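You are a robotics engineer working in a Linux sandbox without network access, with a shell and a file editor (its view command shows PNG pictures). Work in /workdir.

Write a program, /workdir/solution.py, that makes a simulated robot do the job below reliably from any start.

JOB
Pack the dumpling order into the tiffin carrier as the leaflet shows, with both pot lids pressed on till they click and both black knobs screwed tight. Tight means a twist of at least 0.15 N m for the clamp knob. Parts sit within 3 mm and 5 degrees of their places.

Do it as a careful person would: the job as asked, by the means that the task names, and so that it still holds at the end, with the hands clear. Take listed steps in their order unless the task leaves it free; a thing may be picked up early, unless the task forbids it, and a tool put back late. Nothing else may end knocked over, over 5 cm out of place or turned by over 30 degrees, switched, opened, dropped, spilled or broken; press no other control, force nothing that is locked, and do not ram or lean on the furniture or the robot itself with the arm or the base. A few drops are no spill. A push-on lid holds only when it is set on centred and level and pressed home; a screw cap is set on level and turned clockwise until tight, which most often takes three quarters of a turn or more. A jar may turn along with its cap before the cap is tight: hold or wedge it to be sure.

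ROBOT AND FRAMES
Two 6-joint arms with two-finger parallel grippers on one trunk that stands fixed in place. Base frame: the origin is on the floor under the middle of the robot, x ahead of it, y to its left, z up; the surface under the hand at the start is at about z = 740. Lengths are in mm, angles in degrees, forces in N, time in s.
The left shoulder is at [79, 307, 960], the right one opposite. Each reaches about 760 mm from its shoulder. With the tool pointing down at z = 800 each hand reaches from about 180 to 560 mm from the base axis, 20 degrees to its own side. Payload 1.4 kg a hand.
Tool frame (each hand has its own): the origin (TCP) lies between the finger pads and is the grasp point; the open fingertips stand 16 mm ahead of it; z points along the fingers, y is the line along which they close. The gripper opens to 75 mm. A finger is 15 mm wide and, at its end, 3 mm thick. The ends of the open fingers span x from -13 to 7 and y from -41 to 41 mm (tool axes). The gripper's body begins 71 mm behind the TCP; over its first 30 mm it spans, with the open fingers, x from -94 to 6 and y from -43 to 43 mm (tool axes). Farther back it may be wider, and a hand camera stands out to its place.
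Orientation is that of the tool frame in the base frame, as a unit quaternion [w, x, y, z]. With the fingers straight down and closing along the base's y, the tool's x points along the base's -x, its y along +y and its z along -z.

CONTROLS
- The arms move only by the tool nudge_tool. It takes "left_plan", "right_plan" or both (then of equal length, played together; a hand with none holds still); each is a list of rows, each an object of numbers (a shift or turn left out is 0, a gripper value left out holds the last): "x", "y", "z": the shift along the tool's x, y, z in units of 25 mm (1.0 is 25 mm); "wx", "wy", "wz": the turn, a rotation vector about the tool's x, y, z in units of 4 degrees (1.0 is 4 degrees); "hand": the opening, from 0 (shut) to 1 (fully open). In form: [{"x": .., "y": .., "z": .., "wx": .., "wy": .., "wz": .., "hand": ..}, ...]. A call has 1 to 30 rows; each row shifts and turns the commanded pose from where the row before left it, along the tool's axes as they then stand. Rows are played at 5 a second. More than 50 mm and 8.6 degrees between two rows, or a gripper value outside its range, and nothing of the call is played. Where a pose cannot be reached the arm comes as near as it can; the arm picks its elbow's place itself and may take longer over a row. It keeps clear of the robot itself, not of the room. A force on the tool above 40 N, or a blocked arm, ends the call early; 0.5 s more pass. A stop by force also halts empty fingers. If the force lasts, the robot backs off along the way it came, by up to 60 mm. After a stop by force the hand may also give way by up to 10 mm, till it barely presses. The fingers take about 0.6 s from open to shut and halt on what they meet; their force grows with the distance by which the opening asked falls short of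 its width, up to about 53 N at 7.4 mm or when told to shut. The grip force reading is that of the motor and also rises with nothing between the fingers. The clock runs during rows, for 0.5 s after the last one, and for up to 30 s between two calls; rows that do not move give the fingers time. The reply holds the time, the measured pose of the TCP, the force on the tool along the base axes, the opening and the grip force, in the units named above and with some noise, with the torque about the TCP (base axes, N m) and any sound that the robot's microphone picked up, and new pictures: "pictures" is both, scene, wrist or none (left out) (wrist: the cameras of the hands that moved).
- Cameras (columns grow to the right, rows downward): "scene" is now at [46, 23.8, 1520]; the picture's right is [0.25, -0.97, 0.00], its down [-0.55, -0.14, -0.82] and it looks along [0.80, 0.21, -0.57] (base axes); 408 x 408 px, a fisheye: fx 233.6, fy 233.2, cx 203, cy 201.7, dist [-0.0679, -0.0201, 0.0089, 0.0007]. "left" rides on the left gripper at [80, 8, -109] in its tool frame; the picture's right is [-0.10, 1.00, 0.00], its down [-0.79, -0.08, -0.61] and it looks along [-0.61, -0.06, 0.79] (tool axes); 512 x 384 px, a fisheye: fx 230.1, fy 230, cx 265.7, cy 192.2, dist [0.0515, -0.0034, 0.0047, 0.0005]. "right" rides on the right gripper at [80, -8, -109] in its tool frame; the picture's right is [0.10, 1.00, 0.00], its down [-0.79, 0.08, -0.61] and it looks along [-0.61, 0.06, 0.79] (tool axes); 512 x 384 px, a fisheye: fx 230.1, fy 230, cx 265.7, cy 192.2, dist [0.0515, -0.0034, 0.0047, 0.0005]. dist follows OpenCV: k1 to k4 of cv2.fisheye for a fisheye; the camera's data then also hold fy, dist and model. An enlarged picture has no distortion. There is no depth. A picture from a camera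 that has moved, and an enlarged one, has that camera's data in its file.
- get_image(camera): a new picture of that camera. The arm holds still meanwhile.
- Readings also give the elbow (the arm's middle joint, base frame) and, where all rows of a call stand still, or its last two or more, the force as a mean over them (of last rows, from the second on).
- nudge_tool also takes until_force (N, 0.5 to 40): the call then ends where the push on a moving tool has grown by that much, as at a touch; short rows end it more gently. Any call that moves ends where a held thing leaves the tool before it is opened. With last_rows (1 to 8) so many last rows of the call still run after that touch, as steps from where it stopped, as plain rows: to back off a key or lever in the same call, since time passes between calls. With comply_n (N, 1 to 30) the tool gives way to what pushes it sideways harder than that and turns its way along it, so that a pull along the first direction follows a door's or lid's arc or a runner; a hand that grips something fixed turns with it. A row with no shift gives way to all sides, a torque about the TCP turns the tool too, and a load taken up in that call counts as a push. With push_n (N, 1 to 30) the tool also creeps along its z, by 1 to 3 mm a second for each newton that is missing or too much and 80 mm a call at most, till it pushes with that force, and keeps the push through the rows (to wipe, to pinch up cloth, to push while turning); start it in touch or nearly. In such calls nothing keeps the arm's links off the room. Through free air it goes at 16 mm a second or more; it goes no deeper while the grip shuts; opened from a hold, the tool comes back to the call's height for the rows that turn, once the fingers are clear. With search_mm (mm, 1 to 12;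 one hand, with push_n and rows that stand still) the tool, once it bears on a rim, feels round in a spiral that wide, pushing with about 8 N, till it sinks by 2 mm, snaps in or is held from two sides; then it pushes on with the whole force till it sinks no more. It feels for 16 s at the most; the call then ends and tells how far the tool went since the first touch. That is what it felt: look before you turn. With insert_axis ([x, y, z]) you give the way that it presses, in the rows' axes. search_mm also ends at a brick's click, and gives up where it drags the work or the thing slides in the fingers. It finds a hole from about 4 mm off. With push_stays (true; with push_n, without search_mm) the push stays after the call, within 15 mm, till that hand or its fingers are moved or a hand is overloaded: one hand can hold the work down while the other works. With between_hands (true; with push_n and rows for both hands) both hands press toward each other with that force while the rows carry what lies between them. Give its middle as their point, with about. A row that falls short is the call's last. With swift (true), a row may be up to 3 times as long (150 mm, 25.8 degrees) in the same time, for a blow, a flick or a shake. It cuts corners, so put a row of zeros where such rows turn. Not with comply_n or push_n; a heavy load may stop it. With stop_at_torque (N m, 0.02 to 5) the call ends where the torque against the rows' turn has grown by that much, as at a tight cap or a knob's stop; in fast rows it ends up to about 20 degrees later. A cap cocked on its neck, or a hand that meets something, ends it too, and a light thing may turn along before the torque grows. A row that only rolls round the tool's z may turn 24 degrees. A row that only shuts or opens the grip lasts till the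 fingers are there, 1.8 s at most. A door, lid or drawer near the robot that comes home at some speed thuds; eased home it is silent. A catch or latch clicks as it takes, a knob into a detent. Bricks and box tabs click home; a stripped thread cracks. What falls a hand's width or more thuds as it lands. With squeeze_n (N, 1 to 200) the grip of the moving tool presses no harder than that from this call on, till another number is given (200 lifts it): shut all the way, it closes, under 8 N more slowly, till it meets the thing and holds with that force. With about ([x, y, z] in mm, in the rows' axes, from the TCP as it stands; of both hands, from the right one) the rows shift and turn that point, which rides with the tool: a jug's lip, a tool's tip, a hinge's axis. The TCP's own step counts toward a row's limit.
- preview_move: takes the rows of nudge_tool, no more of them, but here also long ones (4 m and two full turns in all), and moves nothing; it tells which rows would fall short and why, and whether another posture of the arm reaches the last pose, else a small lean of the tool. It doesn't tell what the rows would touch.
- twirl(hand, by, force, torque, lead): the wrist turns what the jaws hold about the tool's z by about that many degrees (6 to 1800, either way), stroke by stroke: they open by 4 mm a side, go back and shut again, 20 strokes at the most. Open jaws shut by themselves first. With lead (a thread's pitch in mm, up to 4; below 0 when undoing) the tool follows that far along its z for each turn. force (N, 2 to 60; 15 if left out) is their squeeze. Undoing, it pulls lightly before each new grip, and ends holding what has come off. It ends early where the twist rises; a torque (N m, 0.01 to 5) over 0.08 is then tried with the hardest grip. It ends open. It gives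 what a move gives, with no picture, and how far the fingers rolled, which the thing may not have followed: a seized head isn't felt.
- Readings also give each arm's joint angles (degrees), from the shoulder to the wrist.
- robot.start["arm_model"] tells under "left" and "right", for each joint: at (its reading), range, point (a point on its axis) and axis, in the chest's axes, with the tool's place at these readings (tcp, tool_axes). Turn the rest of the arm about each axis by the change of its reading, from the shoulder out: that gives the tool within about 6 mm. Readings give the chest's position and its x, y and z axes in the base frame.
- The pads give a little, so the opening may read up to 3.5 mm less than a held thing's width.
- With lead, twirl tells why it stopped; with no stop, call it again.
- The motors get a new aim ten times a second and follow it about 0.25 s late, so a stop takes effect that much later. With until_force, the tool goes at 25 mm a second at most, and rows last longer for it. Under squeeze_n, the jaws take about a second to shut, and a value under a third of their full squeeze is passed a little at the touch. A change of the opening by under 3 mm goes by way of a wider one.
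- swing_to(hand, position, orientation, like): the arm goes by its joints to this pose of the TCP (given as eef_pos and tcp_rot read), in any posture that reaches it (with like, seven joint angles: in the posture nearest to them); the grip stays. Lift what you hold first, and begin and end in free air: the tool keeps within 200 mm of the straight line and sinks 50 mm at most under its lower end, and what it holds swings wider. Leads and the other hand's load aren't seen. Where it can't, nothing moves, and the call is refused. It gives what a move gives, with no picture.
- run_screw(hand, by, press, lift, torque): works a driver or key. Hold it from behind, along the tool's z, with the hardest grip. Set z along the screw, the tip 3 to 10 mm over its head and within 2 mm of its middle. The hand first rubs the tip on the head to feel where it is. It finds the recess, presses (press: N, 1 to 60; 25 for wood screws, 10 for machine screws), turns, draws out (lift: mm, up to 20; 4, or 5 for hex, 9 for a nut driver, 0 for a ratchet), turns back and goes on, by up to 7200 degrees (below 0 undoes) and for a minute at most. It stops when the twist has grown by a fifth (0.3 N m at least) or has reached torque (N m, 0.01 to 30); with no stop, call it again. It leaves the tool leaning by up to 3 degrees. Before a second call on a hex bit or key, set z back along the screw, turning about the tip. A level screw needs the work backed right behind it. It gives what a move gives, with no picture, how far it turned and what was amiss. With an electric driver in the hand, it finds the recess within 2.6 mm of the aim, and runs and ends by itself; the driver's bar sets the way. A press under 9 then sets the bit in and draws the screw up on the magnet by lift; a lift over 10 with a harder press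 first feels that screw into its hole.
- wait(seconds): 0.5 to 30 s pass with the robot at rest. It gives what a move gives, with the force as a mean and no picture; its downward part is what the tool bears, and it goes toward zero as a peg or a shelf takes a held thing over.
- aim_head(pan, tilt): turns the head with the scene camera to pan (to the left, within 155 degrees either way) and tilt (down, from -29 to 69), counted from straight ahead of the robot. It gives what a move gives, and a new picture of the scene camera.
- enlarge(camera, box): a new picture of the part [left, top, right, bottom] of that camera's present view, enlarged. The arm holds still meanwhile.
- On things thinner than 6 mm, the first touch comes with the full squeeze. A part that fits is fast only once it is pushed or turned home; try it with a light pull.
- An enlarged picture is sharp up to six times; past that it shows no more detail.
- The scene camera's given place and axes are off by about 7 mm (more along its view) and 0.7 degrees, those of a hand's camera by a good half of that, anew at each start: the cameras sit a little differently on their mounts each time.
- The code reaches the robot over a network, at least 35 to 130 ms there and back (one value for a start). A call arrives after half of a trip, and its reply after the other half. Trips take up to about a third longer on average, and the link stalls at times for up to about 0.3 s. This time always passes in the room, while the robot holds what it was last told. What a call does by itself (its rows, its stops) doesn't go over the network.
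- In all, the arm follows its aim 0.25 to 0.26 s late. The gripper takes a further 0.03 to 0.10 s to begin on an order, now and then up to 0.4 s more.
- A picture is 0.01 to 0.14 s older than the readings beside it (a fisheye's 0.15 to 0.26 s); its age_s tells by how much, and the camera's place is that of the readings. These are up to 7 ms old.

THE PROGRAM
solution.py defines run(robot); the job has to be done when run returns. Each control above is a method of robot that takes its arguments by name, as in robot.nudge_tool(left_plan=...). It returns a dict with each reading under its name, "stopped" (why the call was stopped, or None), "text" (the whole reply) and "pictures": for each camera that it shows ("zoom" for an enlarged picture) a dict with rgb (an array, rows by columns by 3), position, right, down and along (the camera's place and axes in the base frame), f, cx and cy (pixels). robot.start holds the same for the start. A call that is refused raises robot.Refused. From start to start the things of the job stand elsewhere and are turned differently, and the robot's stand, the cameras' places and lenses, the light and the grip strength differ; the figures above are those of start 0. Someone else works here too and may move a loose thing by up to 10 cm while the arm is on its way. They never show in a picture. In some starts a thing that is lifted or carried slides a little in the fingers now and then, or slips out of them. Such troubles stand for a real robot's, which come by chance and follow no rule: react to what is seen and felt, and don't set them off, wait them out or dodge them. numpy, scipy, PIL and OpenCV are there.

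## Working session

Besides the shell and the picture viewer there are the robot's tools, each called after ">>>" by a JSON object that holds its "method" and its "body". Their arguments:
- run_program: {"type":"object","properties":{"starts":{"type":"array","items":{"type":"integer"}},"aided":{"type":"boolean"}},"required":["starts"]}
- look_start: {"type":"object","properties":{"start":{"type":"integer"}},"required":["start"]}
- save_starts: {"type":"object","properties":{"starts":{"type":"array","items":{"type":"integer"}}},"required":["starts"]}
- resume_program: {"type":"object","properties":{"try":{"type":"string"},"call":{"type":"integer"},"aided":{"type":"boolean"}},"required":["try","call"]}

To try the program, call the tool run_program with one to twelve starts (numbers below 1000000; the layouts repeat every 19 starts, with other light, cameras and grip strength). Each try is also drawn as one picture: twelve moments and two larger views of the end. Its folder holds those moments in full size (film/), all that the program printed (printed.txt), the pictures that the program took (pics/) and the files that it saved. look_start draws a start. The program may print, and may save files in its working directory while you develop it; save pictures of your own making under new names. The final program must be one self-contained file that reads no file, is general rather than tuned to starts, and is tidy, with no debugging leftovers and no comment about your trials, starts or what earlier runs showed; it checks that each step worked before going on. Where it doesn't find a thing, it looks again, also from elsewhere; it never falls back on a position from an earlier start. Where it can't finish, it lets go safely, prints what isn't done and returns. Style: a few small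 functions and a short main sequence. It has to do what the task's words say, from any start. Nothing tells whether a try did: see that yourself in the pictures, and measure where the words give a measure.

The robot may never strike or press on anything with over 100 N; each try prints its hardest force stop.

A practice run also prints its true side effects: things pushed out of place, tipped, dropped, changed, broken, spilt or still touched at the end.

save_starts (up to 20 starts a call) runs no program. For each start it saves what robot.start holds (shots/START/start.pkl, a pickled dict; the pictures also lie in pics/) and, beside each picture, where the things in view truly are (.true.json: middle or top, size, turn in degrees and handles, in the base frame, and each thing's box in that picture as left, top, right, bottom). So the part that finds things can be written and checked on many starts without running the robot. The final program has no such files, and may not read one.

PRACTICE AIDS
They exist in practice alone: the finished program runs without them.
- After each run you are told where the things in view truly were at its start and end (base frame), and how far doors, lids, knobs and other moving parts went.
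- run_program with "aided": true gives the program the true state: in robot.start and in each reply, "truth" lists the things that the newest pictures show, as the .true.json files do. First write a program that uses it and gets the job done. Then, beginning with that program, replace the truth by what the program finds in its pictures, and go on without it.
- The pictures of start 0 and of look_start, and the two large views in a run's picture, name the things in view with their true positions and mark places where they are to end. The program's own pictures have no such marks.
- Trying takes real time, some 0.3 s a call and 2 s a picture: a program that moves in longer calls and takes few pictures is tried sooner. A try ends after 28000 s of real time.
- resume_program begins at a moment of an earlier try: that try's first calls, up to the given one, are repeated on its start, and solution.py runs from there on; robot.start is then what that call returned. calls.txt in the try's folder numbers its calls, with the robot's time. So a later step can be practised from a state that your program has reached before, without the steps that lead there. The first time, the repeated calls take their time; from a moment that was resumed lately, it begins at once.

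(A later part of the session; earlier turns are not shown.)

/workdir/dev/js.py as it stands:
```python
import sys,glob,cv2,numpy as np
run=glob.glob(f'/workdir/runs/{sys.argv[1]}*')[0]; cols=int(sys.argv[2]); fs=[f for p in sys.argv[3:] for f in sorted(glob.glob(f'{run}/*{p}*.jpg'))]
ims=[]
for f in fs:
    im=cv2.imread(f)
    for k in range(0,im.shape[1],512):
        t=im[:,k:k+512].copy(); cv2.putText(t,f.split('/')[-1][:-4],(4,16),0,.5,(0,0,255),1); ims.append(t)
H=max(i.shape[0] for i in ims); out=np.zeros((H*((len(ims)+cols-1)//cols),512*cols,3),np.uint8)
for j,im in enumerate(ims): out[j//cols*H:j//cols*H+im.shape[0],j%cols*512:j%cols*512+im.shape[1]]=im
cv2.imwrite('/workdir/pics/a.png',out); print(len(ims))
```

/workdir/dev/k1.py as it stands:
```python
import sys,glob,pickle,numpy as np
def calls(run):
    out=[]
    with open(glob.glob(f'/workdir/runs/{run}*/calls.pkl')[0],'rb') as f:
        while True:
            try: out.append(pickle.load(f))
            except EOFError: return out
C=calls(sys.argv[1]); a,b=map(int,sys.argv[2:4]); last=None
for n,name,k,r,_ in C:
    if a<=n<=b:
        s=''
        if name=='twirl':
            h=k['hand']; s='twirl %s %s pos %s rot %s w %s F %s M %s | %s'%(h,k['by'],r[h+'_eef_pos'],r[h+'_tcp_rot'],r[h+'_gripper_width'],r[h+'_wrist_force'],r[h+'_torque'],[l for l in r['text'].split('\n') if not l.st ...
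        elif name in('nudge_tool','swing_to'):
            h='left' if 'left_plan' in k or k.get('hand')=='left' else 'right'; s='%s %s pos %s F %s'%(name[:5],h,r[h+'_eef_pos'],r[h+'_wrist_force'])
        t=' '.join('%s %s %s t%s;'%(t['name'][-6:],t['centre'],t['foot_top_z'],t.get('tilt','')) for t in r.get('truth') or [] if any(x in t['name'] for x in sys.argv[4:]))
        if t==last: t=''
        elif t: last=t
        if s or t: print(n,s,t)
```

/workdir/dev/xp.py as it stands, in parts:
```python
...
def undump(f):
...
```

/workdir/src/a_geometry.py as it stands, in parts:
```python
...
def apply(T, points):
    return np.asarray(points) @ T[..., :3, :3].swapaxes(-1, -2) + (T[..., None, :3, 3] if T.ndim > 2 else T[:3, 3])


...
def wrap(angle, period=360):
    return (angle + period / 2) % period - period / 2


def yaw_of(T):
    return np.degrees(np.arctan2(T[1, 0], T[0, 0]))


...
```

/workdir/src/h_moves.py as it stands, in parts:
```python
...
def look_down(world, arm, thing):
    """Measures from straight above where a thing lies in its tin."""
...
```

```bash
cd /workdir && sed -n '/== step 0/,/Setback .441/p' runs/027_start20/log.txt | cut -c1-190 | grep -v "reach_for_see\|^    arrive"
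```

```text
== step 0 blue tin 0 [163] t=292
-- pick blue tin [686.3 319.5 740.0 91.0] left cost 1.0 tilt 22 [-1.6 41.0 27.1]
[173] pick_up_check_held 0.67 l [-0.6 1.0 0.5 0.1 -0.1 0.0] | pads 0.65 [-1.0 -1.1 0.1 0.1 9.6 -0.2]
   width 2.3
[175] align_check_held 0.72 l [-2.9 -1.1 -1.2 0.3 -0.5 0.4] | pads 0.88 [-0.9 -1.0 -0.9 0.1 9.9 0.0]
[182] align_check_held 0.72 l [1.4 1.4 0.4 -0.2 0.2 -0.2] | pads 0.66 [-0.8 -0.9 -1.5 -0.2 9.4 0.0]
[190] align_check_held 0.72 l [0.1 -0.5 -0.5 -0.2 0.1 -0.0] | pads 0.73 [-0.8 -0.9 -1.3 -0.3 9.4 -0.0]
[195] thread_check_held 0.75 l [0.2 0.4 0.1 -0.1 0.0 0.0] | pads 0.75 [-1.1 -0.5 -0.4 -0.5 9.7 -0.3]
[197] thread_check_held 0.61 l [-0.4 0.4 1.4 -0.1 0.2 -0.1] | pads 0.74 [-1.1 -0.6 0.1 -0.5 9.9 -0.3]
[199] thread_check_held 0.65 l [-1.0 -0.3 0.7 0.2 -0.0 0.2] | pads 0.81 [-1.1 -0.6 0.0 -0.5 9.9 -0.3]
[201] thread_check_held 0.68 l [-1.5 -0.9 1.0 -0.0 0.1 -0.0] | pads 0.83 [-1.1 -0.6 -0.0 -0.4 9.9 -0.3]
    let go [202] hand [364.0 1.4 775.5] F [-0.4, -0.8, 2.1] M [0.31, 0.09, 0.04] w 2.3 [1.1 1.1 8.5] tilt 0.3
[207] ih2_is_home 0.70 l [1.7 0.2 -1.0 -0.1 -0.1 -0.3] | blue tin 0.66 [1.2 0.3 2.2 -0.5 -0.6 -0.4]
-- home blue tin True
-- lies blue tin [0.0 0.0 7.0 0.0] world [405.2 1.8 747.0 90.9]
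== step 1 parcel -49.5 [207] t=350
-- pick parcel [425.9 432.0 740.0 7.9] left cost 0.0 tilt 0 [0.0 0.0 23.5]
[216] pick_up_check_held 0.76 l [-0.3 0.5 -0.2 -0.2 0.1 0.1] | pads 0.93 [-1.1 -0.2 -2.2 0.0 1.7 -0.3]
   width 22.6
[218] align_check_held 0.66 l [0.7 1.0 -1.7 0.1 -0.6 0.2] | pads 0.64 [-0.9 -0.5 -1.0 0.1 2.1 -0.5]
[223] align_check_held 0.66 l [1.2 0.6 0.8 -0.1 -0.1 -0.0] | pads 0.76 [-0.9 -0.1 -2.0 -0.0 2.3 -0.3]
[228] align_check_held 0.67 l [-0.2 0.8 -0.6 -0.0 0.0 -0.0] | pads 0.77 [-0.9 0.2 -2.4 -0.1 2.4 -0.4]
    let go [229] hand [404.3 -44.4 770.6] F [0.7, 0.3, 1.6] M [0.01, 0.03, -0.03] w 22.6 [-49.1 0.8 2.6] tilt 5.8
[235] set_in_look_down 0.72 l [-0.8 -4.3 -0.2 0.3 0.5 0.0] | parcel 0.51 [-0.9 -1.3 -0.0 -0.0 0.0 -0.2]
-- lies parcel [-50.4 -1.3 4.0 -90.2] world [407.9 -47.6 751.0 0.3]
== step 2 parcel 49.5 [235] t=400
-- pick parcel [433.0 260.4 740.0 1.0] left cost 0.2 tilt 10 [1.9 0.0 24.5]
[243] pick_up_check_held 0.73 l [0.2 0.3 -0.7 -0.0 -0.1 0.1] | pads 0.91 [0.1 -0.3 -2.0 0.1 -8.9 -0.2]
   width 22.6
[245] align_check_held 0.72 l [0.5 -0.6 -0.3 0.0 -0.1 0.1] | pads 0.82 [0.3 -0.5 -2.2 0.1 -8.2 -0.2] LOW parcel 0.22/80
[247] align_check_held 0.69 l [0.2 0.1 -0.1 -0.1 -0.1 -0.0] | pads 0.73 [0.3 -0.6 -1.8 0.2 -7.9 -0.3] LOW parcel 0.07/66
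    let go [248] hand [405.8 51.7 775.7] F [-0.4, 0.7, 1.0] M [0.01, 0.04, 0.02] w 22.6 [50.2 -0.6 6.0] tilt 7.8
[254] set_in_look_down 0.72 l [-1.6 -1.0 0.5 0.3 0.4 -0.1] | parcel 0.65 [0.1 1.0 0.0 -0.0 0.0 -0.9]
-- lies parcel [49.6 1.0 4.0 -91.2] world [404.2 52.9 751.0 -0.7]
== step 3 parcel 0.0 [254] t=431
-- pick parcel [431.3 204.7 740.0 -0.2] left cost 0.0 tilt 0 [0.0 0.0 23.5]
[262] pick_up_check_held 0.65 l [0.6 0.5 -0.6 0.1 0.1 0.1] | pads 0.93 [-0.6 -0.3 -2.9 0.0 2.5 -0.3] LOW parcel 0.02/31 LOW parcel 0.05/33
   width 22.6
[265] align_check_held 0.61 l [0.1 0.4 -0.6 0.1 -0.0 0.2] | pads 0.85 [-0.5 -0.4 -2.2 0.1 3.0 -0.3] LOW cover 0.23/50 LOW parcel 0.09/66
[269] align_check_held 0.61 l [1.0 0.8 -0.7 -0.2 -0.3 -0.2] | pads 0.73 [-0.6 -0.2 -3.1 0.0 3.1 -0.3] LOW parcel 0.10/55 LOW parcel 0.24/61
    let go [270] hand [404.7 2.7 771.4] F [0.9, 0.2, 0.2] M [-0.02, 0.03, -0.02] w 22.6 [-0.6 0.2 4.1] tilt 0.2
[276] set_in_look_down 0.67 l [-1.5 -1.2 0.2 0.2 0.1 -0.3] | parcel 0.68 [-1.0 -2.0 0.0 0.0 -0.0 -0.4]
    let go [285] hand [404.3 2.7 773.1] F [0.2, 0.5, 1.4] M [-0.07, -0.01, 0.01] w 24.2 [0.3 -0.8 4.1] tilt 0.2
[291] set_in_look_down 0.66 l [-0.9 -1.4 -1.2 0.1 -0.2 -0.4] | parcel 0.66 [-1.2 -0.7 0.0 0.0 -0.0 0.1]
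-- lies parcel [-1.2 -0.7 4.0 -89.9] world [405.7 0.8 751.0 0.8]
== step 4 yellow tin 0 [291] t=487
-- pick yellow tin [566.3 -162.9 740.0 90.7] right cost 0.4 tilt 10 [1.6 41.0 27.1]
[303] pick_up_check_held 0.72 r [-0.6 0.4 -0.9 -0.0 -0.0 0.1] | pads 0.86 [0.4 0.4 -0.3 -0.0 9.7 0.1]
   width 2.3
[305] align_check_held 0.71 r [-2.4 1.3 -1.6 -0.2 -0.4 0.1] | pads 0.81 [0.3 0.2 -0.6 -0.0 9.5 0.1]
[311] align_check_held 0.68 r [1.4 -0.6 0.3 0.3 0.3 -0.2] | pads 0.83 [0.6 0.5 -1.2 -0.6 9.3 -0.1]
[318] align_check_held 0.69 r [-0.4 -0.7 -0.1 0.1 -0.1 -0.0] | pads 0.84 [0.5 0.3 -1.5 -0.6 9.3 0.1]
[323] thread_check_held 0.71 r [0.5 0.2 1.0 -0.0 -0.1 0.0] | pads 0.85 [0.4 0.3 -1.4 -0.7 9.3 0.2]
[325] thread_check_held 0.62 r [-0.3 1.6 -1.4 -0.4 -0.2 0.1] | pads 0.83 [0.5 0.8 -1.5 -0.8 9.7 -0.1]
[327] thread_check_held 0.70 r [-0.1 -0.1 1.5 0.1 0.3 0.3] | pads 0.81 [0.5 1.0 -1.8 -0.9 9.7 -0.1]
    let go [328] hand [364.1 4.7 809.7] F [-0.7, 0.0, 1.7] M [-0.15, 0.03, 0.04] w 2.3 [1.0 1.2 43.9] tilt 0.5
[333] ih2_is_home 0.76 r [0.1 -0.3 3.3 -0.2 0.5 0.1] | yellow tin 0.89 [-0.1 0.5 3.6 0.5 0.6 0.3]
-- home yellow tin False
Setback [333] the yellow tin hasn't gone down the rods ['pack', 'thread']
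[347] survey 19 {}
== step 4 yellow tin 0 [347] t=550
-- pick yellow tin [405.6 2.6 783.0 90.1] right cost 0.4 tilt 10 [1.6 -41.0 27.1]
[356] pick_up_check_held 0.68 r [-1.3 -0.4 -1.4 -0.1 0.1 0.2] | pads 0.56 [-0.6 -1.1 -1.2 -0.2 10.8 -0.6]
   width 2.3
[358] align_check_held 0.66 r [-0.3 1.0 1.1 0.0 0.0 0.2] | pads 0.59 [-0.6 -1.1 -1.2 -0.2 10.8 -0.5]
[366] align_check_held 0.76 r [-0.1 0.4 -0.1 -0.0 -0.2 -0.0] | pads 0.78 [-0.4 -0.3 0.4 -0.2 9.8 0.4]
[371] align_check_held 0.78 r [-0.6 0.3 -0.0 -0.0 0.1 -0.0] | pads 0.76 [-0.3 -0.4 -0.1 -0.1 9.9 0.4]
[376] thread_check_held 0.77 r [0.7 -0.2 0.3 0.1 0.0 0.0] | pads 0.84 [-0.3 -0.4 1.0 -0.0 9.9 0.5]
[378] thread_check_held 0.77 r [1.3 -1.1 1.0 0.2 0.2 -0.0] | pads 0.56 [-0.5 -1.2 -1.1 -0.3 10.8 -0.5]
[380] thread_check_held 0.73 r [0.4 -0.5 0.1 0.1 -0.1 -0.2] | pads 0.49 [-0.0 -1.6 -1.2 -0.2 10.9 -0.2]
    let go [381] hand [445.4 3.0 811.9] F [1.4, 0.8, 1.6] M [-0.22, 0.13, 0.03] w 2.3 [-0.0 -0.8 45.8] tilt 0.2
[386] ih2_is_home 0.77 r [-2.2 1.6 -1.7 -0.1 -0.3 0.3] | yellow tin 0.84 [0.6 0.0 -0.1 0.0 0.3 -0.6] LOW parcel 0.00/26
-- home yellow tin True
-- lies yellow tin [0.0 0.0 43.0 0.0] world [404.9 0.8 783.0 90.6]
== step 5 parcel -49.5 [386] t=597
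-- pick parcel [447.7 347.9 740.0 154.3] left cost 0.0 tilt 0 [0.0 0.0 23.5]
[397] pick_up_check_held 0.65 l [0.1 0.4 -0.3 0.2 0.0 0.1] | pads 0.98 [-1.4 -0.4 -3.0 0.1 1.5 -0.3] LOW pot 0.23/26
   width 22.2
[399] align_check_held 0.61 l [0.4 -0.2 -1.4 0.3 -0.2 0.4] | pads 0.79 [-1.1 -0.9 -2.3 0.2 1.0 -0.6] LOW blue tin 0.10/29
[404] align_check_held 0.63 l [0.1 -0.1 0.1 -0.1 -0.0 -0.1] | pads 0.77 [-1.1 -1.2 -2.5 0.2 1.4 -0.7]
[406] align_check_held 0.63 l [0.3 0.5 0.2 -0.1 -0.0 0.1] | pads 0.72 [-1.1 -1.0 -2.6 0.2 1.3 -0.4]
[408] align_check_held 0.62 l [0.3 0.2 0.2 0.0 -0.0 -0.1] | pads 0.78 [-1.1 -1.0 -2.6 0.1 1.4 -0.2]
    let go [409] hand [404.5 -44.0 807.0] F [1.0, -0.4, 2.0] M [0.02, 0.01, 0.01] w 22.2 [-49.3 -0.2 3.4] tilt 5.9
[415] set_in_look_down 0.81 l [-2.1 -2.8 0.3 0.2 0.1 -0.2] | parcel 0.68 [-2.1 0.2 -0.0 -0.0 -0.0 -0.6]
Setback [421] the fingers missed the parcel ['pack', 'set_in', 'take_hold']
[436] survey 19 {}
== step 5 parcel -49.5 [436] t=673
-- near parcel
-- pick parcel [405.4 -50.3 787.0 -179.9] right cost 4.1 tilt 45 [7.8 -0.0 23.8]
Setback [441] the parcel is not where it was ['pick_up', 'reach_for', 'see']
```

View /workdir/runs/027_start20/film.png

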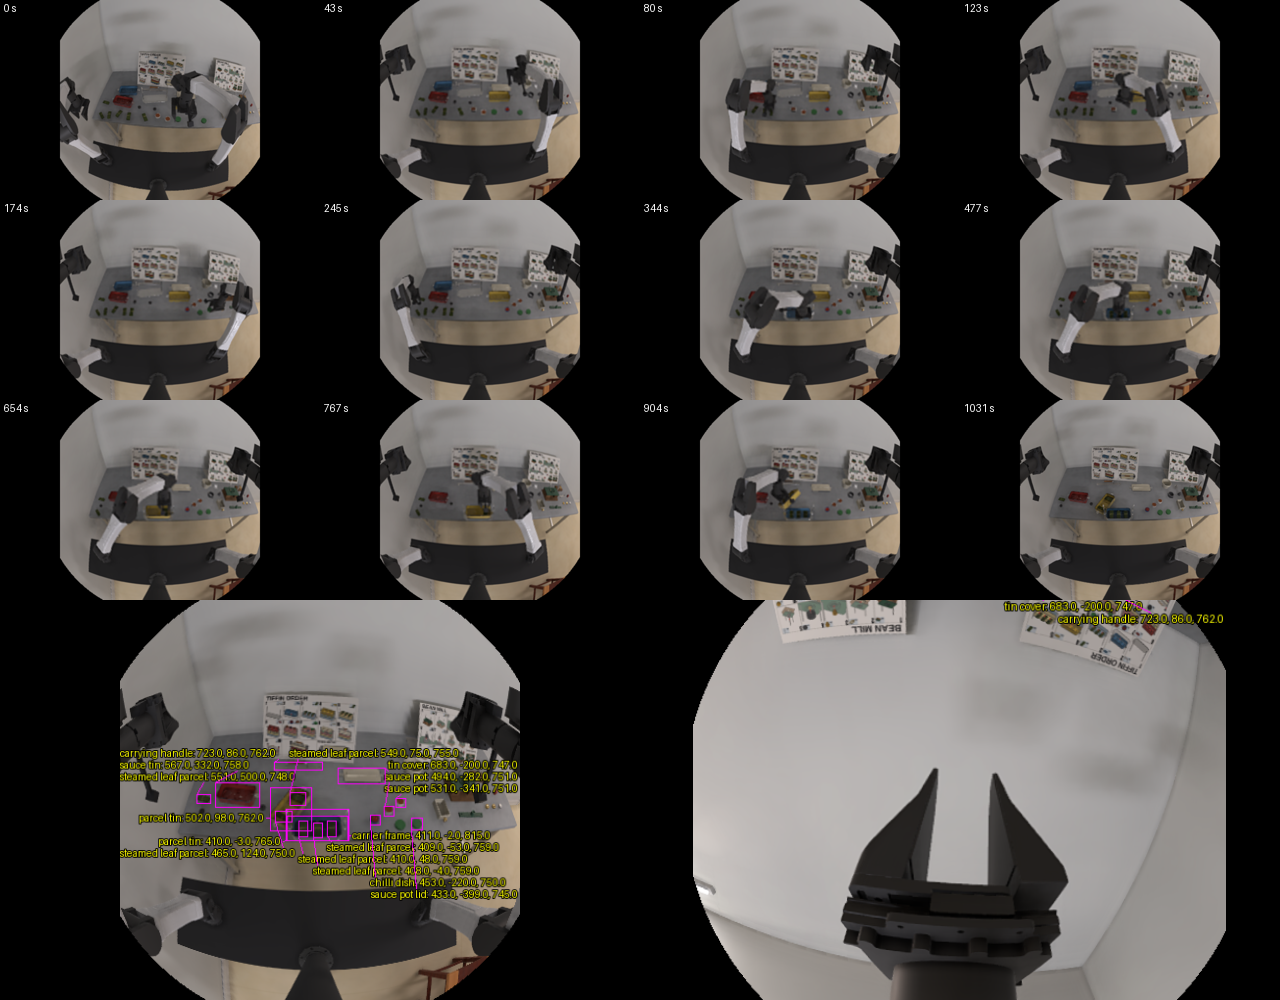

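```bash
cd /workdir/dev && sed -n '/Setback .421/,$p' ../runs/027_start20/log.txt | cut -c1-190 | grep -v "^    arrive" | head -90; python3 - <<'EOF'
import sys; sys.argv=['','027_start20','0','0']
exec(open('k1.py').read())
for n,name,k,r,_ in C:
    if 404<=n<=423 or 276<=n<=287:
        if name=='nudge_tool': print(n,len(k.get('left_plan',[])),k.get('left_plan',[{}])[0].get('hand'),r['left_eef_pos'],r['left_gripper_width'],r['left_gripper_force'],r['left_wrist_force'],r['stopped'])
        t=[(t['centre'],t['yaw'],t.get('tilt'),t['foot_top_z']) for t in r.get('truth') or [] if 'leaf' in t['name'] and t['centre'][2]>780]
        if t and name=='get_image': print(n,t)
EOF
```

```text
Setback [421] the fingers missed the parcel ['pack', 'set_in', 'take_hold']
[436] survey 19 {}
== step 5 parcel -49.5 [436] t=673
-- near parcel
-- pick parcel [405.4 -50.3 787.0 -179.9] right cost 4.1 tilt 45 [7.8 -0.0 23.8]
[439] reach_for_see 0.62 r [2.3 -1.9 2.0 0.2 0.2 0.1] | parcel 0.79 [1.6 7.6 -0.0 0.0 -0.0 -0.4]
[441] reach_for_see 0.59 r [-0.3 0.8 0.2 -0.1 0.1 0.0] | parcel 0.00 [0.0 0.0 0.0 0.0 0.0 0.0] LOW parcel 0.21/42
Setback [441] the parcel is not where it was ['pick_up', 'reach_for', 'see']
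[456] survey 19 {}
== step 5 parcel -49.5 [456] t=700
-- pick parcel [397.7 -48.7 787.0 179.9] right cost 1.2 tilt 10 [-15.9 0.0 24.5]
[458] reach_for_see 0.65 r [1.2 -0.5 -1.2 -0.0 -0.7 -0.2] | parcel 0.65 [1.2 -5.7 0.0 0.0 -0.0 0.5]
[461] reach_for_see 0.66 r [-0.9 0.1 -0.4 0.0 0.0 -0.1] | parcel 0.75 [-0.2 -2.2 -0.0 0.0 -0.0 -0.1]
Setback [464] the hand can't get to the parcel ['pack', 'pick_up', 'reach_for']
[479] survey 19 {}
== step 5 parcel -49.5 [479] t=729
-- pick parcel [405.7 -47.6 787.0 -179.8] right cost 1.0 tilt 0 [-14.0 0.0 23.5]
[481] reach_for_see 0.62 r [0.5 0.1 0.3 -0.1 0.3 -0.1] | parcel 0.68 [0.7 0.6 0.0 -0.0 -0.0 0.3] LOW handle 0.04/57
[483] reach_for_see 0.69 r [0.4 -0.3 0.2 -0.1 -0.1 -0.0] | parcel 0.84 [-0.6 1.7 -0.0 0.0 0.0 -0.8] LOW blue tin 0.21/28
[487] pick_up_check_held 0.66 r [-0.0 1.0 -0.3 0.0 0.2 -0.0] | pads 0.95 [-2.4 -0.7 -0.8 0.1 1.4 -0.7] LOW blue tin 0.00/27
   width 22.6
[489] align_check_held 0.63 r [-0.5 -0.2 0.1 0.2 -0.2 0.0] | pads 0.81 [-2.3 -0.8 -0.7 0.1 1.2 -0.7]
[492] align_check_held 0.66 r [0.4 0.1 0.1 -0.1 -0.1 0.1] | pads 0.62 [-2.2 -0.9 -0.2 0.2 1.5 -0.7]
    let go [493] hand [419.6 -43.1 812.9] F [0.5, -0.2, 2.2] M [0.02, -0.05, 0.01] w 22.6 [-48.7 -1.7 6.9] tilt 5.9
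[499] set_in_look_down 0.72 r [-1.5 -0.1 -0.1 -0.0 0.1 0.1] | parcel 0.73 [1.3 -2.5 -0.0 0.0 0.0 0.0]
[501] reach_for_see 0.60 r [0.7 0.8 0.1 -0.0 0.0 -0.2] | parcel 0.65 [-0.0 0.0 0.0 0.0 -0.0 0.0] LOW handle 0.00/56
[503] reach_for_see 0.64 r [0.8 -0.2 0.2 0.1 -0.0 -0.1] | parcel 0.70 [-0.0 0.0 0.0 0.0 -0.0 -0.0] LOW blue tin 0.21/27
    let go [508] hand [416.6 -44.2 811.2] F [-0.3, -0.1, 0.5] M [0.01, 0.04, 0.0] w 22.6 [-49.7 0.2 3.9] tilt 0.2
[514] set_in_look_down 0.72 r [-1.2 -0.2 -0.6 -0.2 0.1 0.3] | parcel 0.77 [1.4 -0.4 -0.0 0.0 0.0 0.3]
-- lies parcel [-48.1 -0.4 4.0 90.3] world [406.9 -45.9 787.0 -179.0]
== step 6 parcel 49.5 [514] t=781
-- pick parcel [410.9 503.6 740.0 44.6] left cost 1.0 tilt 20 [-3.8 0.0 24.9]
[518] reach_for_see 0.75 l [-4.2 -2.7 1.3 -0.3 0.3 0.0] | parcel 0.74 [-1.9 0.6 -0.0 -0.0 0.0 -0.7]
[521] reach_for_see 0.77 l [-0.8 -0.2 0.4 0.0 0.2 -0.0] | parcel 0.76 [0.0 0.1 -0.0 -0.0 0.0 -0.1]
[527] pick_up_check_held 0.72 l [-0.2 0.1 0.0 -0.0 0.1 0.1] | pads 0.59 [-4.2 -0.4 -2.3 0.0 20.8 -0.2]
   width 22.2
[530] align_check_held 0.65 l [0.4 -0.4 -0.4 -0.4 -0.2 -0.1] | pads 0.61 [-4.1 -0.4 -2.0 0.1 20.9 -0.2]
[533] align_check_held 0.66 l [1.5 1.0 -0.5 -0.0 -0.0 0.3] | pads 0.60 [-4.5 -0.2 -2.9 0.0 20.6 0.0]
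[537] align_check_held 0.67 l [0.2 -0.3 0.2 0.1 0.1 -0.1] | pads 0.74 [-4.6 -0.7 -3.2 0.1 20.7 -0.4]
    let go [538] hand [399.1 49.8 807.9] F [-0.5, -0.4, 1.9] M [-0.02, -0.01, 0.03] w 22.2 [49.2 0.6 4.0] tilt 8.1
[544] set_in_look_down 0.75 l [-0.4 1.0 -0.5 -0.0 -0.1 0.0] | parcel 0.71 [1.5 3.7 -0.0 0.0 0.0 -0.8]
[546] reach_for_see 0.62 l [0.5 0.1 0.6 -0.1 0.0 0.1] | parcel 0.75 [-0.0 -0.0 -0.0 -0.0 -0.0 -0.0] LOW parcel 0.22/56
[548] reach_for_see 0.61 l [0.2 -0.2 0.1 0.1 0.0 0.1] | parcel 0.70 [-0.0 -0.0 -0.0 -0.0 -0.0 -0.0] LOW parcel 0.21/55
    let go [555] hand [403.4 46.9 810.3] F [-0.3, 0.9, 5.1] M [0.0, 0.0, 0.01] w 21.8 [48.8 -1.4 7.2] tilt 0.7
[561] set_in_look_down 0.76 l [-0.3 -0.8 -0.4 0.0 0.0 0.0] | parcel 0.82 [-2.1 -0.4 0.0 -0.0 0.0 -0.5]
[563] reach_for_see 0.64 l [0.5 0.2 -0.0 -0.0 0.1 -0.0] | parcel 0.70 [0.0 -0.0 0.0 -0.0 0.0 -0.0] LOW parcel 0.18/56
[566] reach_for_see 0.67 l [-0.8 -1.2 0.9 0.0 0.1 -0.1] | parcel 0.87 [-0.0 -0.0 0.0 -0.0 -0.0 -0.0] LOW parcel 0.17/55
   [572] stopped: stopped in row 4 (left hand): the held thing left the tool; the commanded pose is now the measured one
    let go [573] hand [402.2 47.6 804.4] F [-0.9, -0.7, 4.4] M [-0.03, 0.01, -0.02] w 0.0 [47.3 0.9 -0.8] tilt 1.1
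[579] set_in_look_down 0.45 l [1.3 1.2 1.9 -0.1 0.3 0.1] | parcel 0.24 [-3.6 -3.0 -0.0 0.0 0.0 -2.0] LOW yellow tin 0.03/811 LOW parcel 0.24/207 LOW parcel 0.13/84
Setback [579] the parcel is not in its place ['pack', 'set_in', 'look_down']
[594] survey 19 {}
== step 6 parcel 49.5 [594] t=914
-- pick parcel [407.5 47.8 787.0 -0.9] left cost 2.5 tilt 0 [14.0 0.0 23.5]
[596] reach_for_see 0.47 l [0.6 2.6 -2.4 -0.3 0.1 -0.1] | parcel 0.28 [8.8 2.3 -0.0 -0.0 0.0 0.0] LOW yellow tin 0.15/394 LOW parcel 0.00/80
[599] reach_for_see 0.47 l [0.1 -0.4 -0.1 -0.1 -0.2 -0.1] | parcel 0.27 [0.7 -0.2 0.0 0.0 0.0 0.3] LOW yellow tin 0.15/387 LOW parcel 0.00/50 LOW handle 0.00/35
Setback [603] the fingers missed the parcel ['pack', 'pick_up', 'take_hold']
[618] survey 19 {}
== step 6 parcel 49.5 [618] t=947
-- near parcel
Setback [618] the parcel is out of reach ['pack', 'bring_near']
[630] survey 19 {}
== step 6 parcel 49.5 [630] t=960
-- near parcel
Setback [630] the parcel is out of reach ['pack', 'bring_near']
[642] survey 19 {}
== step 6 parcel 49.5 [642] t=974
-- near parcel
Setback [642] the parcel is out of reach ['pack', 'bring_near']
[654] survey 19 {}
== step 6 parcel 49.5 [654] t=988
-- near parcel
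Setback [654] the parcel is out of reach ['pack', 'bring_near']
[666] survey 19 {}
== step 6 parcel 49.5 [666] t=1002
-- near parcel
Setback [666] the parcel is out of reach ['pack', 'bring_near']
[678] survey 19 {}
== step 6 parcel 49.5 [678] t=1016
-- near parcel
Setback [678] the parcel is out of reach ['pack', 'bring_near']
! open [6, 7, 8, 9, 10, 11, 12, 13, 14, 15, 16, 17, 18, 19, 20]
t=1031 calls 680
   blue tin [405.2 1.8 747.0 90.8] [0.0 0.0 7.0 0.0]
   yellow tin [405.2 1.8 783.0 90.8] [0.0 0.0 43.0 0.0]
   parcel [407.2 -48.5 751.0 0.6] [-50.4 -1.3 4.0 -90.2]
   parcel [405.4 57.3 787.0 -0.7] [55.5 -1.0 4.0 -91.5]
   parcel [403.5 51.5 751.0 -0.4] [49.6 1.0 4.0 -91.2]
   parcel [405.9 0.6 751.0 0.9] [-1.2 -0.7 4.0 -89.9]
   parcel [406.2 -46.2 787.0 -178.9] [-48.1 -0.4 4.0 90.3]
277 13 0.48 [408.1, -6.3, 805.3] 35.5 0.0 [0.1, 0.6, 0.2] None
279 6 None [407.2, -7.9, 797.0] 35.5 0.1 [0.8, 0.5, 1.3] None
281 6 None [408.9, -7.6, 773.9] 35.5 0.0 [-0.1, 0.5, 2.0] None
282 2 0.0 [409.2, -8.9, 774.0] 24.2 1.6 [0.1, 0.4, 2.2] None
283 6 None [407.3, -6.1, 775.0] 24.2 1.7 [0.3, -0.1, -0.1] None
284 6 None [407.5, -7.0, 776.9] 24.2 2.1 [0.6, 0.5, -0.3] None
285 3 None [408.0, -7.1, 774.1] 24.2 2.2 [0.2, 0.5, 1.4] None
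286 2 0.44 [407.4, -5.9, 774.3] 33.1 0.1 [0.3, -0.3, 1.0] None
287 6 None [407.9, -4.9, 807.4] 33.1 0.1 [-0.3, 0.2, -0.7] None
404 [([411.0, -51.0, 808.0], 180.0, 7, [798.0, 819.0])]
405 6 None [408.1, -51.8, 821.6] 22.2 5.5 [-0.4, -0.7, 0.7] None
406 [([411.0, -48.0, 808.0], 180.0, 6, [797.0, 819.0])]
407 6 None [407.7, -52.6, 821.4] 22.2 6.2 [0.6, 0.6, -1.0] None
408 [([411.0, -49.0, 808.0], 180.0, 6, [797.0, 819.0])]
409 5 None [407.1, -53.0, 810.0] 22.2 5.5 [1.0, -0.4, 2.0] None
410 2 0.44 [408.1, -57.0, 810.1] 33.1 0.1 [1.1, -1.1, 0.6] None
411 6 None [407.7, -53.4, 842.8] 33.5 0.1 [0.2, -0.1, -0.6] None
412 17 None [450.7, 16.0, 853.7] 33.5 0.1 [1.2, -0.6, 0.6] None
413 [([411.0, -52.0, 795.0], 180.0, 0, [787.0, 804.0])]
416 17 0.48 [407.4, -45.7, 839.0] 36.3 0.1 [0.5, -1.0, 0.2] None
417 [([411.0, -52.0, 795.0], 180.0, 0, [787.0, 804.0])]
418 6 None [406.6, -49.6, 834.9] 36.3 0.1 [0.1, -0.3, -0.7] None
419 [([411.0, -52.0, 795.0], 180.0, 0, [787.0, 804.0])]
420 6 None [407.4, -53.2, 809.1] 36.3 0.0 [-0.4, -0.1, 0.7] None
421 2 0.0 [407.4, -51.3, 808.4] 28.1 2.5 [-1.4, 1.4, 0.9] None
422 2 0.48133333333333334 [407.4, -51.9, 807.5] 35.9 0.2 [0.5, 0.7, 0.0] None
423 7 None [407.1, -47.2, 847.4] 35.9 0.0 [0.9, -0.3, -0.1] None
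```

```bash
cd /workdir/dev && export OMP_NUM_THREADS=1 OPENBLAS_NUM_THREADS=1; cat s2.py | head -40; cat v2.py; ls ../runs/027_start2[01]/*look_down.look | wc -l; python3 js.py 027_start20 1 '0235*' '0254*' '0415*' 
```

```text
from v1 import *
# looks with a parcel over or in a tin: put it at its true pose relative to the tin, and measure its ends
def bare(width=27.7):
    s=parcel_shape(width); s.edges=s.edges[s.edges[:,13]==0]; return s
data=[]
for run in sorted(glob.glob('/workdir/runs/02[1456]_*')):
    if not glob.glob(run+'/*.look'): continue
    C={n:r for n,_,_,r,_ in calls(os.path.basename(run))}
    for f in sorted(glob.glob(run+'/*align_check_held.look')+glob.glob(run+'/*set_in_see.look')):
        n=int(os.path.basename(f)[:4]); views,things,hid,hand=undump(f)
        p=min(things,key=lambda t:norm(t.at-hand.at)-100*t.held)
        if p.kind!='parcel': continue
        T=C[n].get('truth') or []
        tin=max([t for t in things if 'tin' in t.kind and t.par=='frame'],key=lambda t:t.at[2])
        tt=[t for t in T if 'parcel tin' in t['name'] and norm(t['centre']-tin.at-(0,0,18))<12]
        tp=[t for t in T if 'leaf parcel' in t['name'] and norm(t['centre']-p.at-(0,0,8.5))<15]
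        if not tt or not tp: continue
        d=np.array(tp[0]['centre'])-tt[0]['centre']+tin.at+(0,0,18)
        e=d-apply(p.T,(0,0,8.5)); eye=apply(inv(p.T),views[0].camera.at); s=np.sign(eye[0])
        el=(e@p.T[:3,:3])*(s,s,1)
        p.T=shifted(p.T,e); p.shape=bare(hid[-1].shape and 27.7 if not p.held else 24.5)
        P,N,L=views[0].edges(p,hid); out=[]
        if len(P):
            off,cl,sc=views[0].match(apply(p.T,P),N@p.T[:3,:3].T,L,3.)
            for m in (P[:,0]*s>20,P[:,0]*s<-20):
                m=m&(abs(N[:,1])<.3)&(cl>.5); out.append(np.median(off[m]) if m.sum()>2 else np.nan)
        else: out=[np.nan]*2
        ang=np.degrees(np.arctan2(abs(eye[0]),eye[2]-8))
        print(os.path.basename(run)[4:],n,'held' if p.held else 'lies','ang %.0f'%ang,'tilt',tp[0]['tilt'],'%.0f'%tilt_of(p.T),'true-est',fmt(el),'near,far outward',fmt(out))
from v1 import *
ims=[]; run=sys.argv[1]; kind=sys.argv[2]; size=float(sys.argv[3]); cols=int(sys.argv[4])
for n in map(int,sys.argv[5:]):
    views,things,hid,hand=undump(glob.glob(f'/workdir/runs/{run}/{n:04d}*.look')[0])
    p=min([t for t in things if t.kind==kind],key=lambda t:norm(t.at-hand.at))
    for v in views:
        im=crop(v,apply(p.T,(0,0,8)),size,500,things,hid); cv2.putText(im,str(n),(4,20),0,.7,(255,0,0),2); ims.append(im)
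sheet(ims,cols)
27
9
```

View /workdir/pics/a.png

```text
read_image /workdir/pics/a.png failed: ret.returncode=1, ret.stderr=b'convert: the picture is 512x4608 pixels; each side may be at most 4096\n'
```

```bash
cd /workdir/dev && export OMP_NUM_THREADS=1 OPENBLAS_NUM_THREADS=1; cat v1.py; python3 v2.py 027_start20 parcel 130 3 235 415; cat > s7.py <<'EOF'
from v1 import *
def samples(pattern='02[7-9]_*'):
    for run in sorted(glob.glob('/workdir/runs/'+pattern)):
        fs=sorted(glob.glob(run+'/*look_down.look'))
        if not fs: continue
        C={n:r for n,_,_,r,_ in calls(os.path.basename(run))}
        for f in fs:
            n=int(os.path.basename(f)[:4]); views,things,hid,hand=undump(f)
            aim=apply(hand.T,(55,0,75)); p=min([t for t in things if t.par and 'tin' in t.par],key=lambda t:norm(t.at-aim))
            tin=max([t for t in things if 'tin' in t.kind and t.par=='frame'],key=lambda t:t.at[2])
            T=C[n-2].get('truth') or []
            tt=[t for t in T if 'tin' in t['name'] and norm(t['centre']-tin.at-(0,0,18))<14]
            tp=[t for t in T if p.kind in t['name'].split()[-1] and norm(t['centre']-p.at-(0,0,9))<16]
            if not tt or not tp: continue
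            R=rot(0,0,wrap(tt[0]['yaw']-yaw_of(tin.T),180)+yaw_of(tin.T))
            true=(np.array(tp[0]['centre'])-tt[0]['centre'])@R
            yield os.path.basename(run)[4:],n,views,things,hid,hand,p,tin,true[:2],tp[0]
if __name__=='__main__':
    for run,n,views,things,hid,hand,p,tin,true,tp in samples():
        est=apply(inv(tin.T),p.at)[:2]; eye=apply(inv(tin.T),views[0].camera.at)-apply(inv(tin.T),p.at)
        print(run,n,p.kind,tin.kind,'est',fmt(est),'true',fmt(true),'err',fmt(est-true),'tilt',tp['tilt'],tp['foot_top_z'],'eye',fmt(eye))
EOF
python3 s7.py
```

```text
from load import *
def crop(view,p,size,out=500,things=(),hid=(),gain=150):
    uv=view.pixels(p); h=view.f[0]*size/2/norm(p-view.camera.at); s=out/(2*h)
    M=np.array([[s,0,out/2-s*uv[0]],[0,s,out/2-s*uv[1]]])
    rgb=view.picture['rgb'] if hasattr(view,'picture') else view.rgb*view.grey
    im=cv2.warpAffine(np.clip(255*(rgb/view.grey*gain/255)**.75,0,255).astype(np.uint8),M,(out,out),flags=cv2.INTER_CUBIC)
    for t in things:
        P,n,l=view.edges(t,hid)
        if len(P)==0: continue
        W=apply(t.T,P); off,cl,sc=view.match(W,n@t.T[:3,:3].T,l,1.5)
        for q,o,c,k in zip(view.pixels(W),off,cl,sc):
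            ok=c>.5 and abs(o)<2*np.hypot(.35/k,.2)+.2
            cv2.circle(im,tuple(((M[:,:2]@q+M[:,2])*16).astype(int)),24,(0,255,255) if ok else (255,0,255),-1,cv2.LINE_AA,4)
    return im
def sheet(ims,cols,f='/workdir/pics/a.png'):
    ims=ims+[ims[0]*0]*(-len(ims)%cols)
    cv2.imwrite(f,np.vstack([np.hstack(ims[k:k+cols]) for k in range(0,len(ims),cols)])[...,::-1])
if __name__=='__main__':
    ims=[]
    for run,ns in [('021_start10',(215,220,229,233,248,272))]:
        for n in ns:
            views,things,hid,hand=undump(glob.glob(f'/workdir/runs/{run}/{n:04d}*.look')[0])
            p=min([t for t in things if t.kind=='parcel'],key=lambda t:norm(t.at-hand.at))
            ims.append(crop(views[0],apply(p.T,(0,0,8)),120,500,things,hid))
    sheet(ims,3)
start20 235 parcel blue tin est [-50.4 -1.3] true [-51.0 1.0] err [0.6 -2.3] tilt 0 [751.0, 768.0] eye [-16.5 20.0 174.7]
start20 254 parcel blue tin est [49.6 1.0] true [50.0 1.0] err [-0.4 0.0] tilt 0 [751.0, 768.0] eye [-2.4 22.2 177.4]
start20 276 parcel blue tin est [-1.0 -2.0] true [-1.0 -0.0] err [0.0 -2.0] tilt 0 [751.0, 768.0] eye [-7.9 24.6 176.0]
start20 291 parcel blue tin est [-1.2 -0.7] true [-1.0 2.0] err [-0.3 -2.7] tilt 0 [751.0, 768.0] eye [-7.8 23.9 175.4]
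start20 415 parcel yellow tin est [-51.6 0.2] true [-51.0 -0.0] err [-0.6 0.2] tilt 0 [787.0, 804.0] eye [40.3 -16.7 193.3]
start20 499 parcel yellow tin est [-48.2 -2.5] true [-48.0 -2.2] err [-0.2 -0.4] tilt 0 [787.0, 804.0] eye [1.5 28.2 179.5]
start20 514 parcel yellow tin est [-48.1 -0.4] true [-48.0 -1.0] err [-0.1 0.6] tilt 0 [787.0, 804.0] eye [0.3 27.4 180.9]
start20 544 parcel yellow tin est [51.0 3.7] true [51.1 3.1] err [-0.0 0.6] tilt 0 [787.0, 804.0] eye [-14.3 18.8 174.1]
start20 561 parcel yellow tin est [47.4 -0.4] true [48.0 1.0] err [-0.6 -1.4] tilt 0 [787.0, 804.0] eye [-13.3 21.7 172.9]
start21 217 parcel blue tin est [-48.5 -1.8] true [-49.0 -2.0] err [0.5 0.2] tilt 0 [751.0, 768.0] eye [-10.9 5.2 182.8]
start21 235 parcel blue tin est [-51.2 0.5] true [-52.0 -0.0] err [0.8 0.5] tilt 0 [751.0, 768.0] eye [-8.8 3.6 181.4]
start21 253 parcel blue tin est [-49.8 0.1] true [-51.0 -0.0] err [1.2 0.1] tilt 0 [751.0, 768.0] eye [-11.2 4.4 181.1]
start21 278 parcel blue tin est [50.7 -3.3] true [51.0 -3.0] err [-0.3 -0.3] tilt 0 [751.0, 768.0] eye [4.4 -24.3 182.2]
start21 298 parcel blue tin est [47.4 -1.7] true [48.0 -2.0] err [-0.6 0.3] tilt 0 [751.0, 768.0] eye [8.3 -26.2 180.3]
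start21 314 parcel blue tin est [49.6 3.6] true [50.0 0.0] err [-0.4 3.6] tilt 0 [751.0, 768.0] eye [7.3 -30.8 181.9]
start21 330 parcel blue tin est [47.9 -3.8] true [49.0 -4.0] err [-1.1 0.2] tilt 0 [751.0, 768.0] eye [9.3 -23.8 183.3]
start21 421 parcel blue tin est [49.6 -1.0] true [50.0 -0.0] err [-0.4 -1.0] tilt 0 [751.0, 768.0] eye [9.8 -21.7 199.1]
start21 456 parcel blue tin est [-1.9 -1.4] true [-1.0 -0.0] err [-0.9 -1.3] tilt 0 [751.0, 768.0] eye [3.8 -24.2 179.8]
start21 474 parcel blue tin est [2.2 -0.9] true [2.0 0.0] err [0.2 -0.9] tilt 0 [751.0, 768.0] eye [1.2 -24.5 179.4]
start21 491 parcel blue tin est [0.7 -0.3] true [1.0 1.0] err [-0.2 -1.4] tilt 0 [751.0, 768.0] eye [2.7 -24.7 179.6]
start21 571 parcel yellow tin est [-50.0 0.5] true [-51.0 -0.0] err [1.0 0.5] tilt 0 [787.0, 804.0] eye [-8.9 -24.7 202.1]
start21 598 parcel yellow tin est [50.5 -0.2] true [51.0 -1.1] err [-0.6 0.9] tilt 0 [787.0, 804.0] eye [3.6 -26.5 179.5]
start21 620 parcel yellow tin est [-1.2 -0.2] true [-1.0 -0.0] err [-0.2 -0.2] tilt 0 [787.0, 804.0] eye [5.4 -28.0 178.7]
start21 690 dish red tin est [0.1 -0.2] true [-1.0 -0.0] err [1.1 -0.2] tilt 0 [823.0, 843.0] eye [-13.9 -21.4 179.3]
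start21 722 pot red tin est [-54.7 -0.7] true [-55.0 -0.0] err [0.3 -0.7] tilt 0 [823.0, 845.0] eye [-8.1 -22.4 183.7]
start21 745 pot red tin est [54.4 -1.1] true [54.0 -2.0] err [0.4 0.9] tilt 0 [823.0, 845.0] eye [19.8 15.6 177.8]
```

View /workdir/pics/a.png

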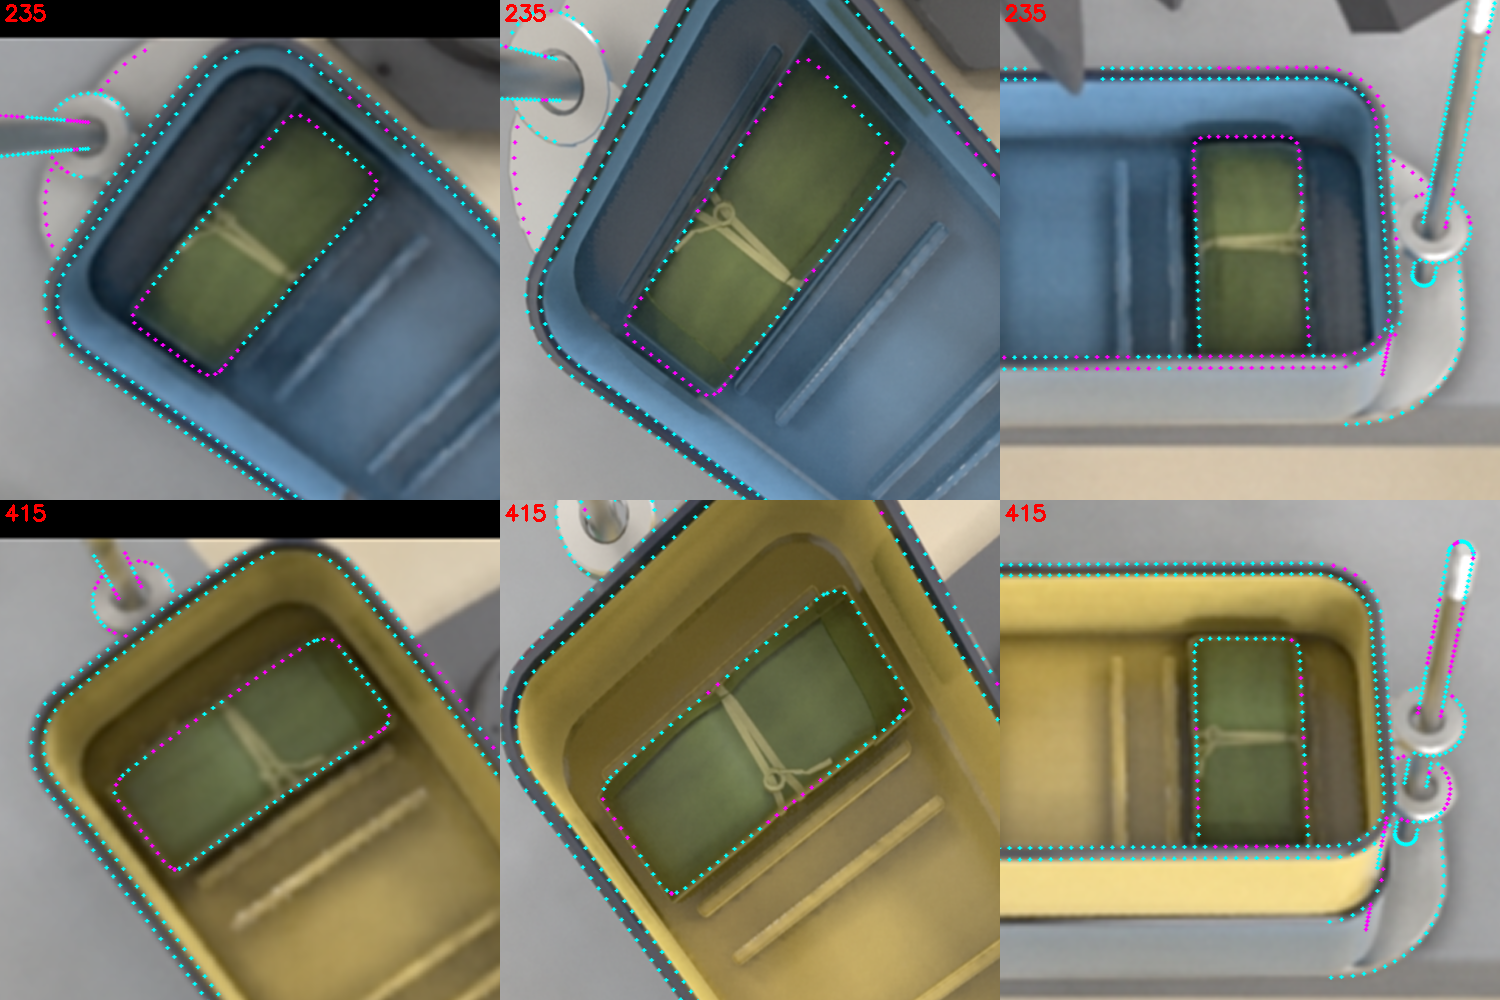

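```bash
cd /workdir/dev && export OMP_NUM_THREADS=1 OPENBLAS_NUM_THREADS=1; cat > k2.py <<'EOF'
import sys; run,a,b,side,*names=sys.argv[1:]; sys.argv=['',run,'0','0']
exec(open('/workdir/dev/k1.py').read().replace('a,b=map','_,_=map').split('for n,name,k,r,_ in C')[0])
last=None
for n,name,k,r,_ in C:
    if int(a)<=n<=int(b):
        if name in('nudge_tool','twirl','swing_to'):
            P=k.get(side+'_plan',[{}]); print(n,name[:2],len(P),P[0].get('hand') and round(P[0]['hand']*75),r[side+'_eef_pos'],'w',r[side+'_gripper_width'],r[side+'_gripper_force'],'F',r[side+'_wrist_force'],(r['stopped'] or '')[:60],r.get('heard') or '')
        t=[(t['name'][-6:],t['centre'],t['yaw'],t.get('tilt')) for t in r.get('truth') or [] if any(x in t['name'] for x in names) and t['centre'][2]>float(names[-1])]
        if t and name=='get_image' and t!=last: print(n,t); last=t
EOF
python3 k2.py 027_start20 536 584 left leaf 'parcel tin' 775;  python3 v2.py 027_start20 parcel 150 3 563 566 579
```

```text
536 nu 6 None [403.6, 40.6, 820.8] w 22.2 5.3 F [0.4, 0.6, 0.0]  
537 [('parcel', [408.0, 46.0, 809.0], 1.0, 8), ('el tin', [411.0, -2.0, 801.0], -90.0, 0), ('parcel', [412.0, -50.0, 795.0], -179.0, 0)]
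538 nu 5 None [403.5, 40.6, 809.7] w 22.2 5.4 F [-0.5, -0.4, 1.9]  
539 nu 2 33 [403.0, 44.2, 809.0] w 33.1 0.1 F [0.8, -0.3, 1.5]  
540 nu 6 None [395.4, 41.4, 840.3] w 33.1 0.0 F [-0.5, 0.1, -1.1]  
541 nu 18 None [446.7, 82.2, 855.5] w 33.1 0.0 F [0.3, 0.1, -0.1]  
542 [('parcel', [407.0, 48.0, 795.0], 0.0, 0), ('el tin', [411.0, -3.0, 801.0], -89.0, 0), ('parcel', [412.0, -52.0, 795.0], -180.0, 0)]
545 nu 17 36 [396.7, 37.1, 842.1] w 36.3 0.0 F [0.0, -0.1, -0.3]  
547 nu 6 None [396.7, 37.0, 833.7] w 36.3 0.1 F [0.5, -0.1, 0.1]  
549 nu 6 None [402.7, 39.4, 808.6] w 36.3 0.1 F [-1.1, -0.4, 1.2]  
550 nu 2 0.0 [402.9, 37.9, 808.4] w 26.9 2.8 F [-0.2, -0.2, 1.3]  
551 nu 6 None [406.2, 38.6, 816.6] w 21.8 3.8 F [-0.1, 0.6, 3.4]  
552 nu 6 None [407.5, 37.6, 815.8] w 21.8 3.6 F [-0.1, -0.6, 4.1]  
553 nu 6 None [407.5, 37.3, 815.5] w 21.8 3.6 F [-1.1, -0.4, 5.4]  
554 nu 6 None [407.9, 37.1, 813.8] w 21.8 3.6 F [-0.3, 0.1, 6.0]  
555 nu 3 None [407.9, 37.2, 811.8] w 21.8 4.2 F [-0.3, 0.9, 5.1]  
556 nu 2 33 [407.9, 37.0, 812.6] w 33.1 0.1 F [0.7, 0.4, -0.3]  
557 nu 7 None [401.5, 32.0, 843.3] w 33.1 0.0 F [0.5, -0.4, -0.2]  
558 nu 17 None [447.6, 80.8, 853.6] w 33.1 0.1 F [0.7, -1.1, -0.2]  
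559 [('parcel', [410.0, 45.0, 795.0], 0.0, 0), ('el tin', [411.0, -3.0, 801.0], -90.0, 0), ('parcel', [412.0, -52.0, 795.0], -180.0, 0)]
562 nu 17 36 [399.2, 35.5, 840.7] w 36.3 0.1 F [0.8, -0.2, -0.3]  
564 nu 6 None [400.6, 35.0, 834.1] w 36.3 0.0 F [0.3, 0.2, 0.5]  
565 nu 6 None [400.9, 35.9, 837.0] w 36.3 0.1 F [0.2, 0.2, 0.4]  
567 nu 6 None [408.9, 40.1, 810.3] w 36.3 0.0 F [0.1, -0.3, 0.5]  
568 nu 2 0.0 [408.8, 38.1, 810.0] w 26.1 4.2 F [0.6, -0.8, 0.7]  
569 nu 6 None [409.6, 40.0, 818.3] w 21.8 3.9 F [-1.2, -1.6, 2.3]  
570 nu 6 None [409.7, 39.8, 817.7] w 21.8 2.6 F [0.4, -1.1, 4.7]  
571 nu 6 None [410.0, 39.3, 817.6] w 16.0 5.8 F [0.3, -0.5, 6.2]  
572 nu 6 None [409.7, 37.8, 821.0] w 0.0 0.1 F [-0.2, 0.5, -0.3] stopped in row 4 (left hand): the held thing left the tool;  
573 nu 6 None [407.7, 39.6, 805.3] w 0.0 0.3 F [-0.9, -0.7, 4.4]  
574 nu 2 33 [407.4, 46.9, 808.7] w 31.6 0.0 F [-1.1, -0.4, 4.7]  
575 nu 6 None [404.8, 45.0, 832.4] w 32.0 0.2 F [0.8, -0.8, -2.6]  
576 nu 22 None [453.0, 87.5, 845.5] w 30.4 0.0 F [1.4, 0.0, -1.3]  
577 [('parcel', [437.0, 105.0, 835.0], 53.0, 91), ('el tin', [496.0, 61.0, 834.0], -37.0, 43), ('parcel', [534.0, 33.0, 826.0], -127.0, 43)]
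580 nu 2 38 [448.9, 88.6, 845.6] w 38.6 0.2 F [0.0, 0.7, -0.6]  
581 nu 6 None [449.3, 91.6, 881.5] w 38.6 0.0 F [0.4, 0.3, 0.3]  
582 nu 23 None [370.8, 299.2, 1267.8] w 38.6 0.1 F [0.8, -0.7, 1.0]  
583 sw 1 None [371.6, 300.2, 1266.9] w 38.6 0.1 F [-0.8, -0.7, -1.5]  
584 sw 1 None [371.4, 300.1, 1266.8] w 38.6 0.0 F [0.0, -0.6, 0.1]  
```

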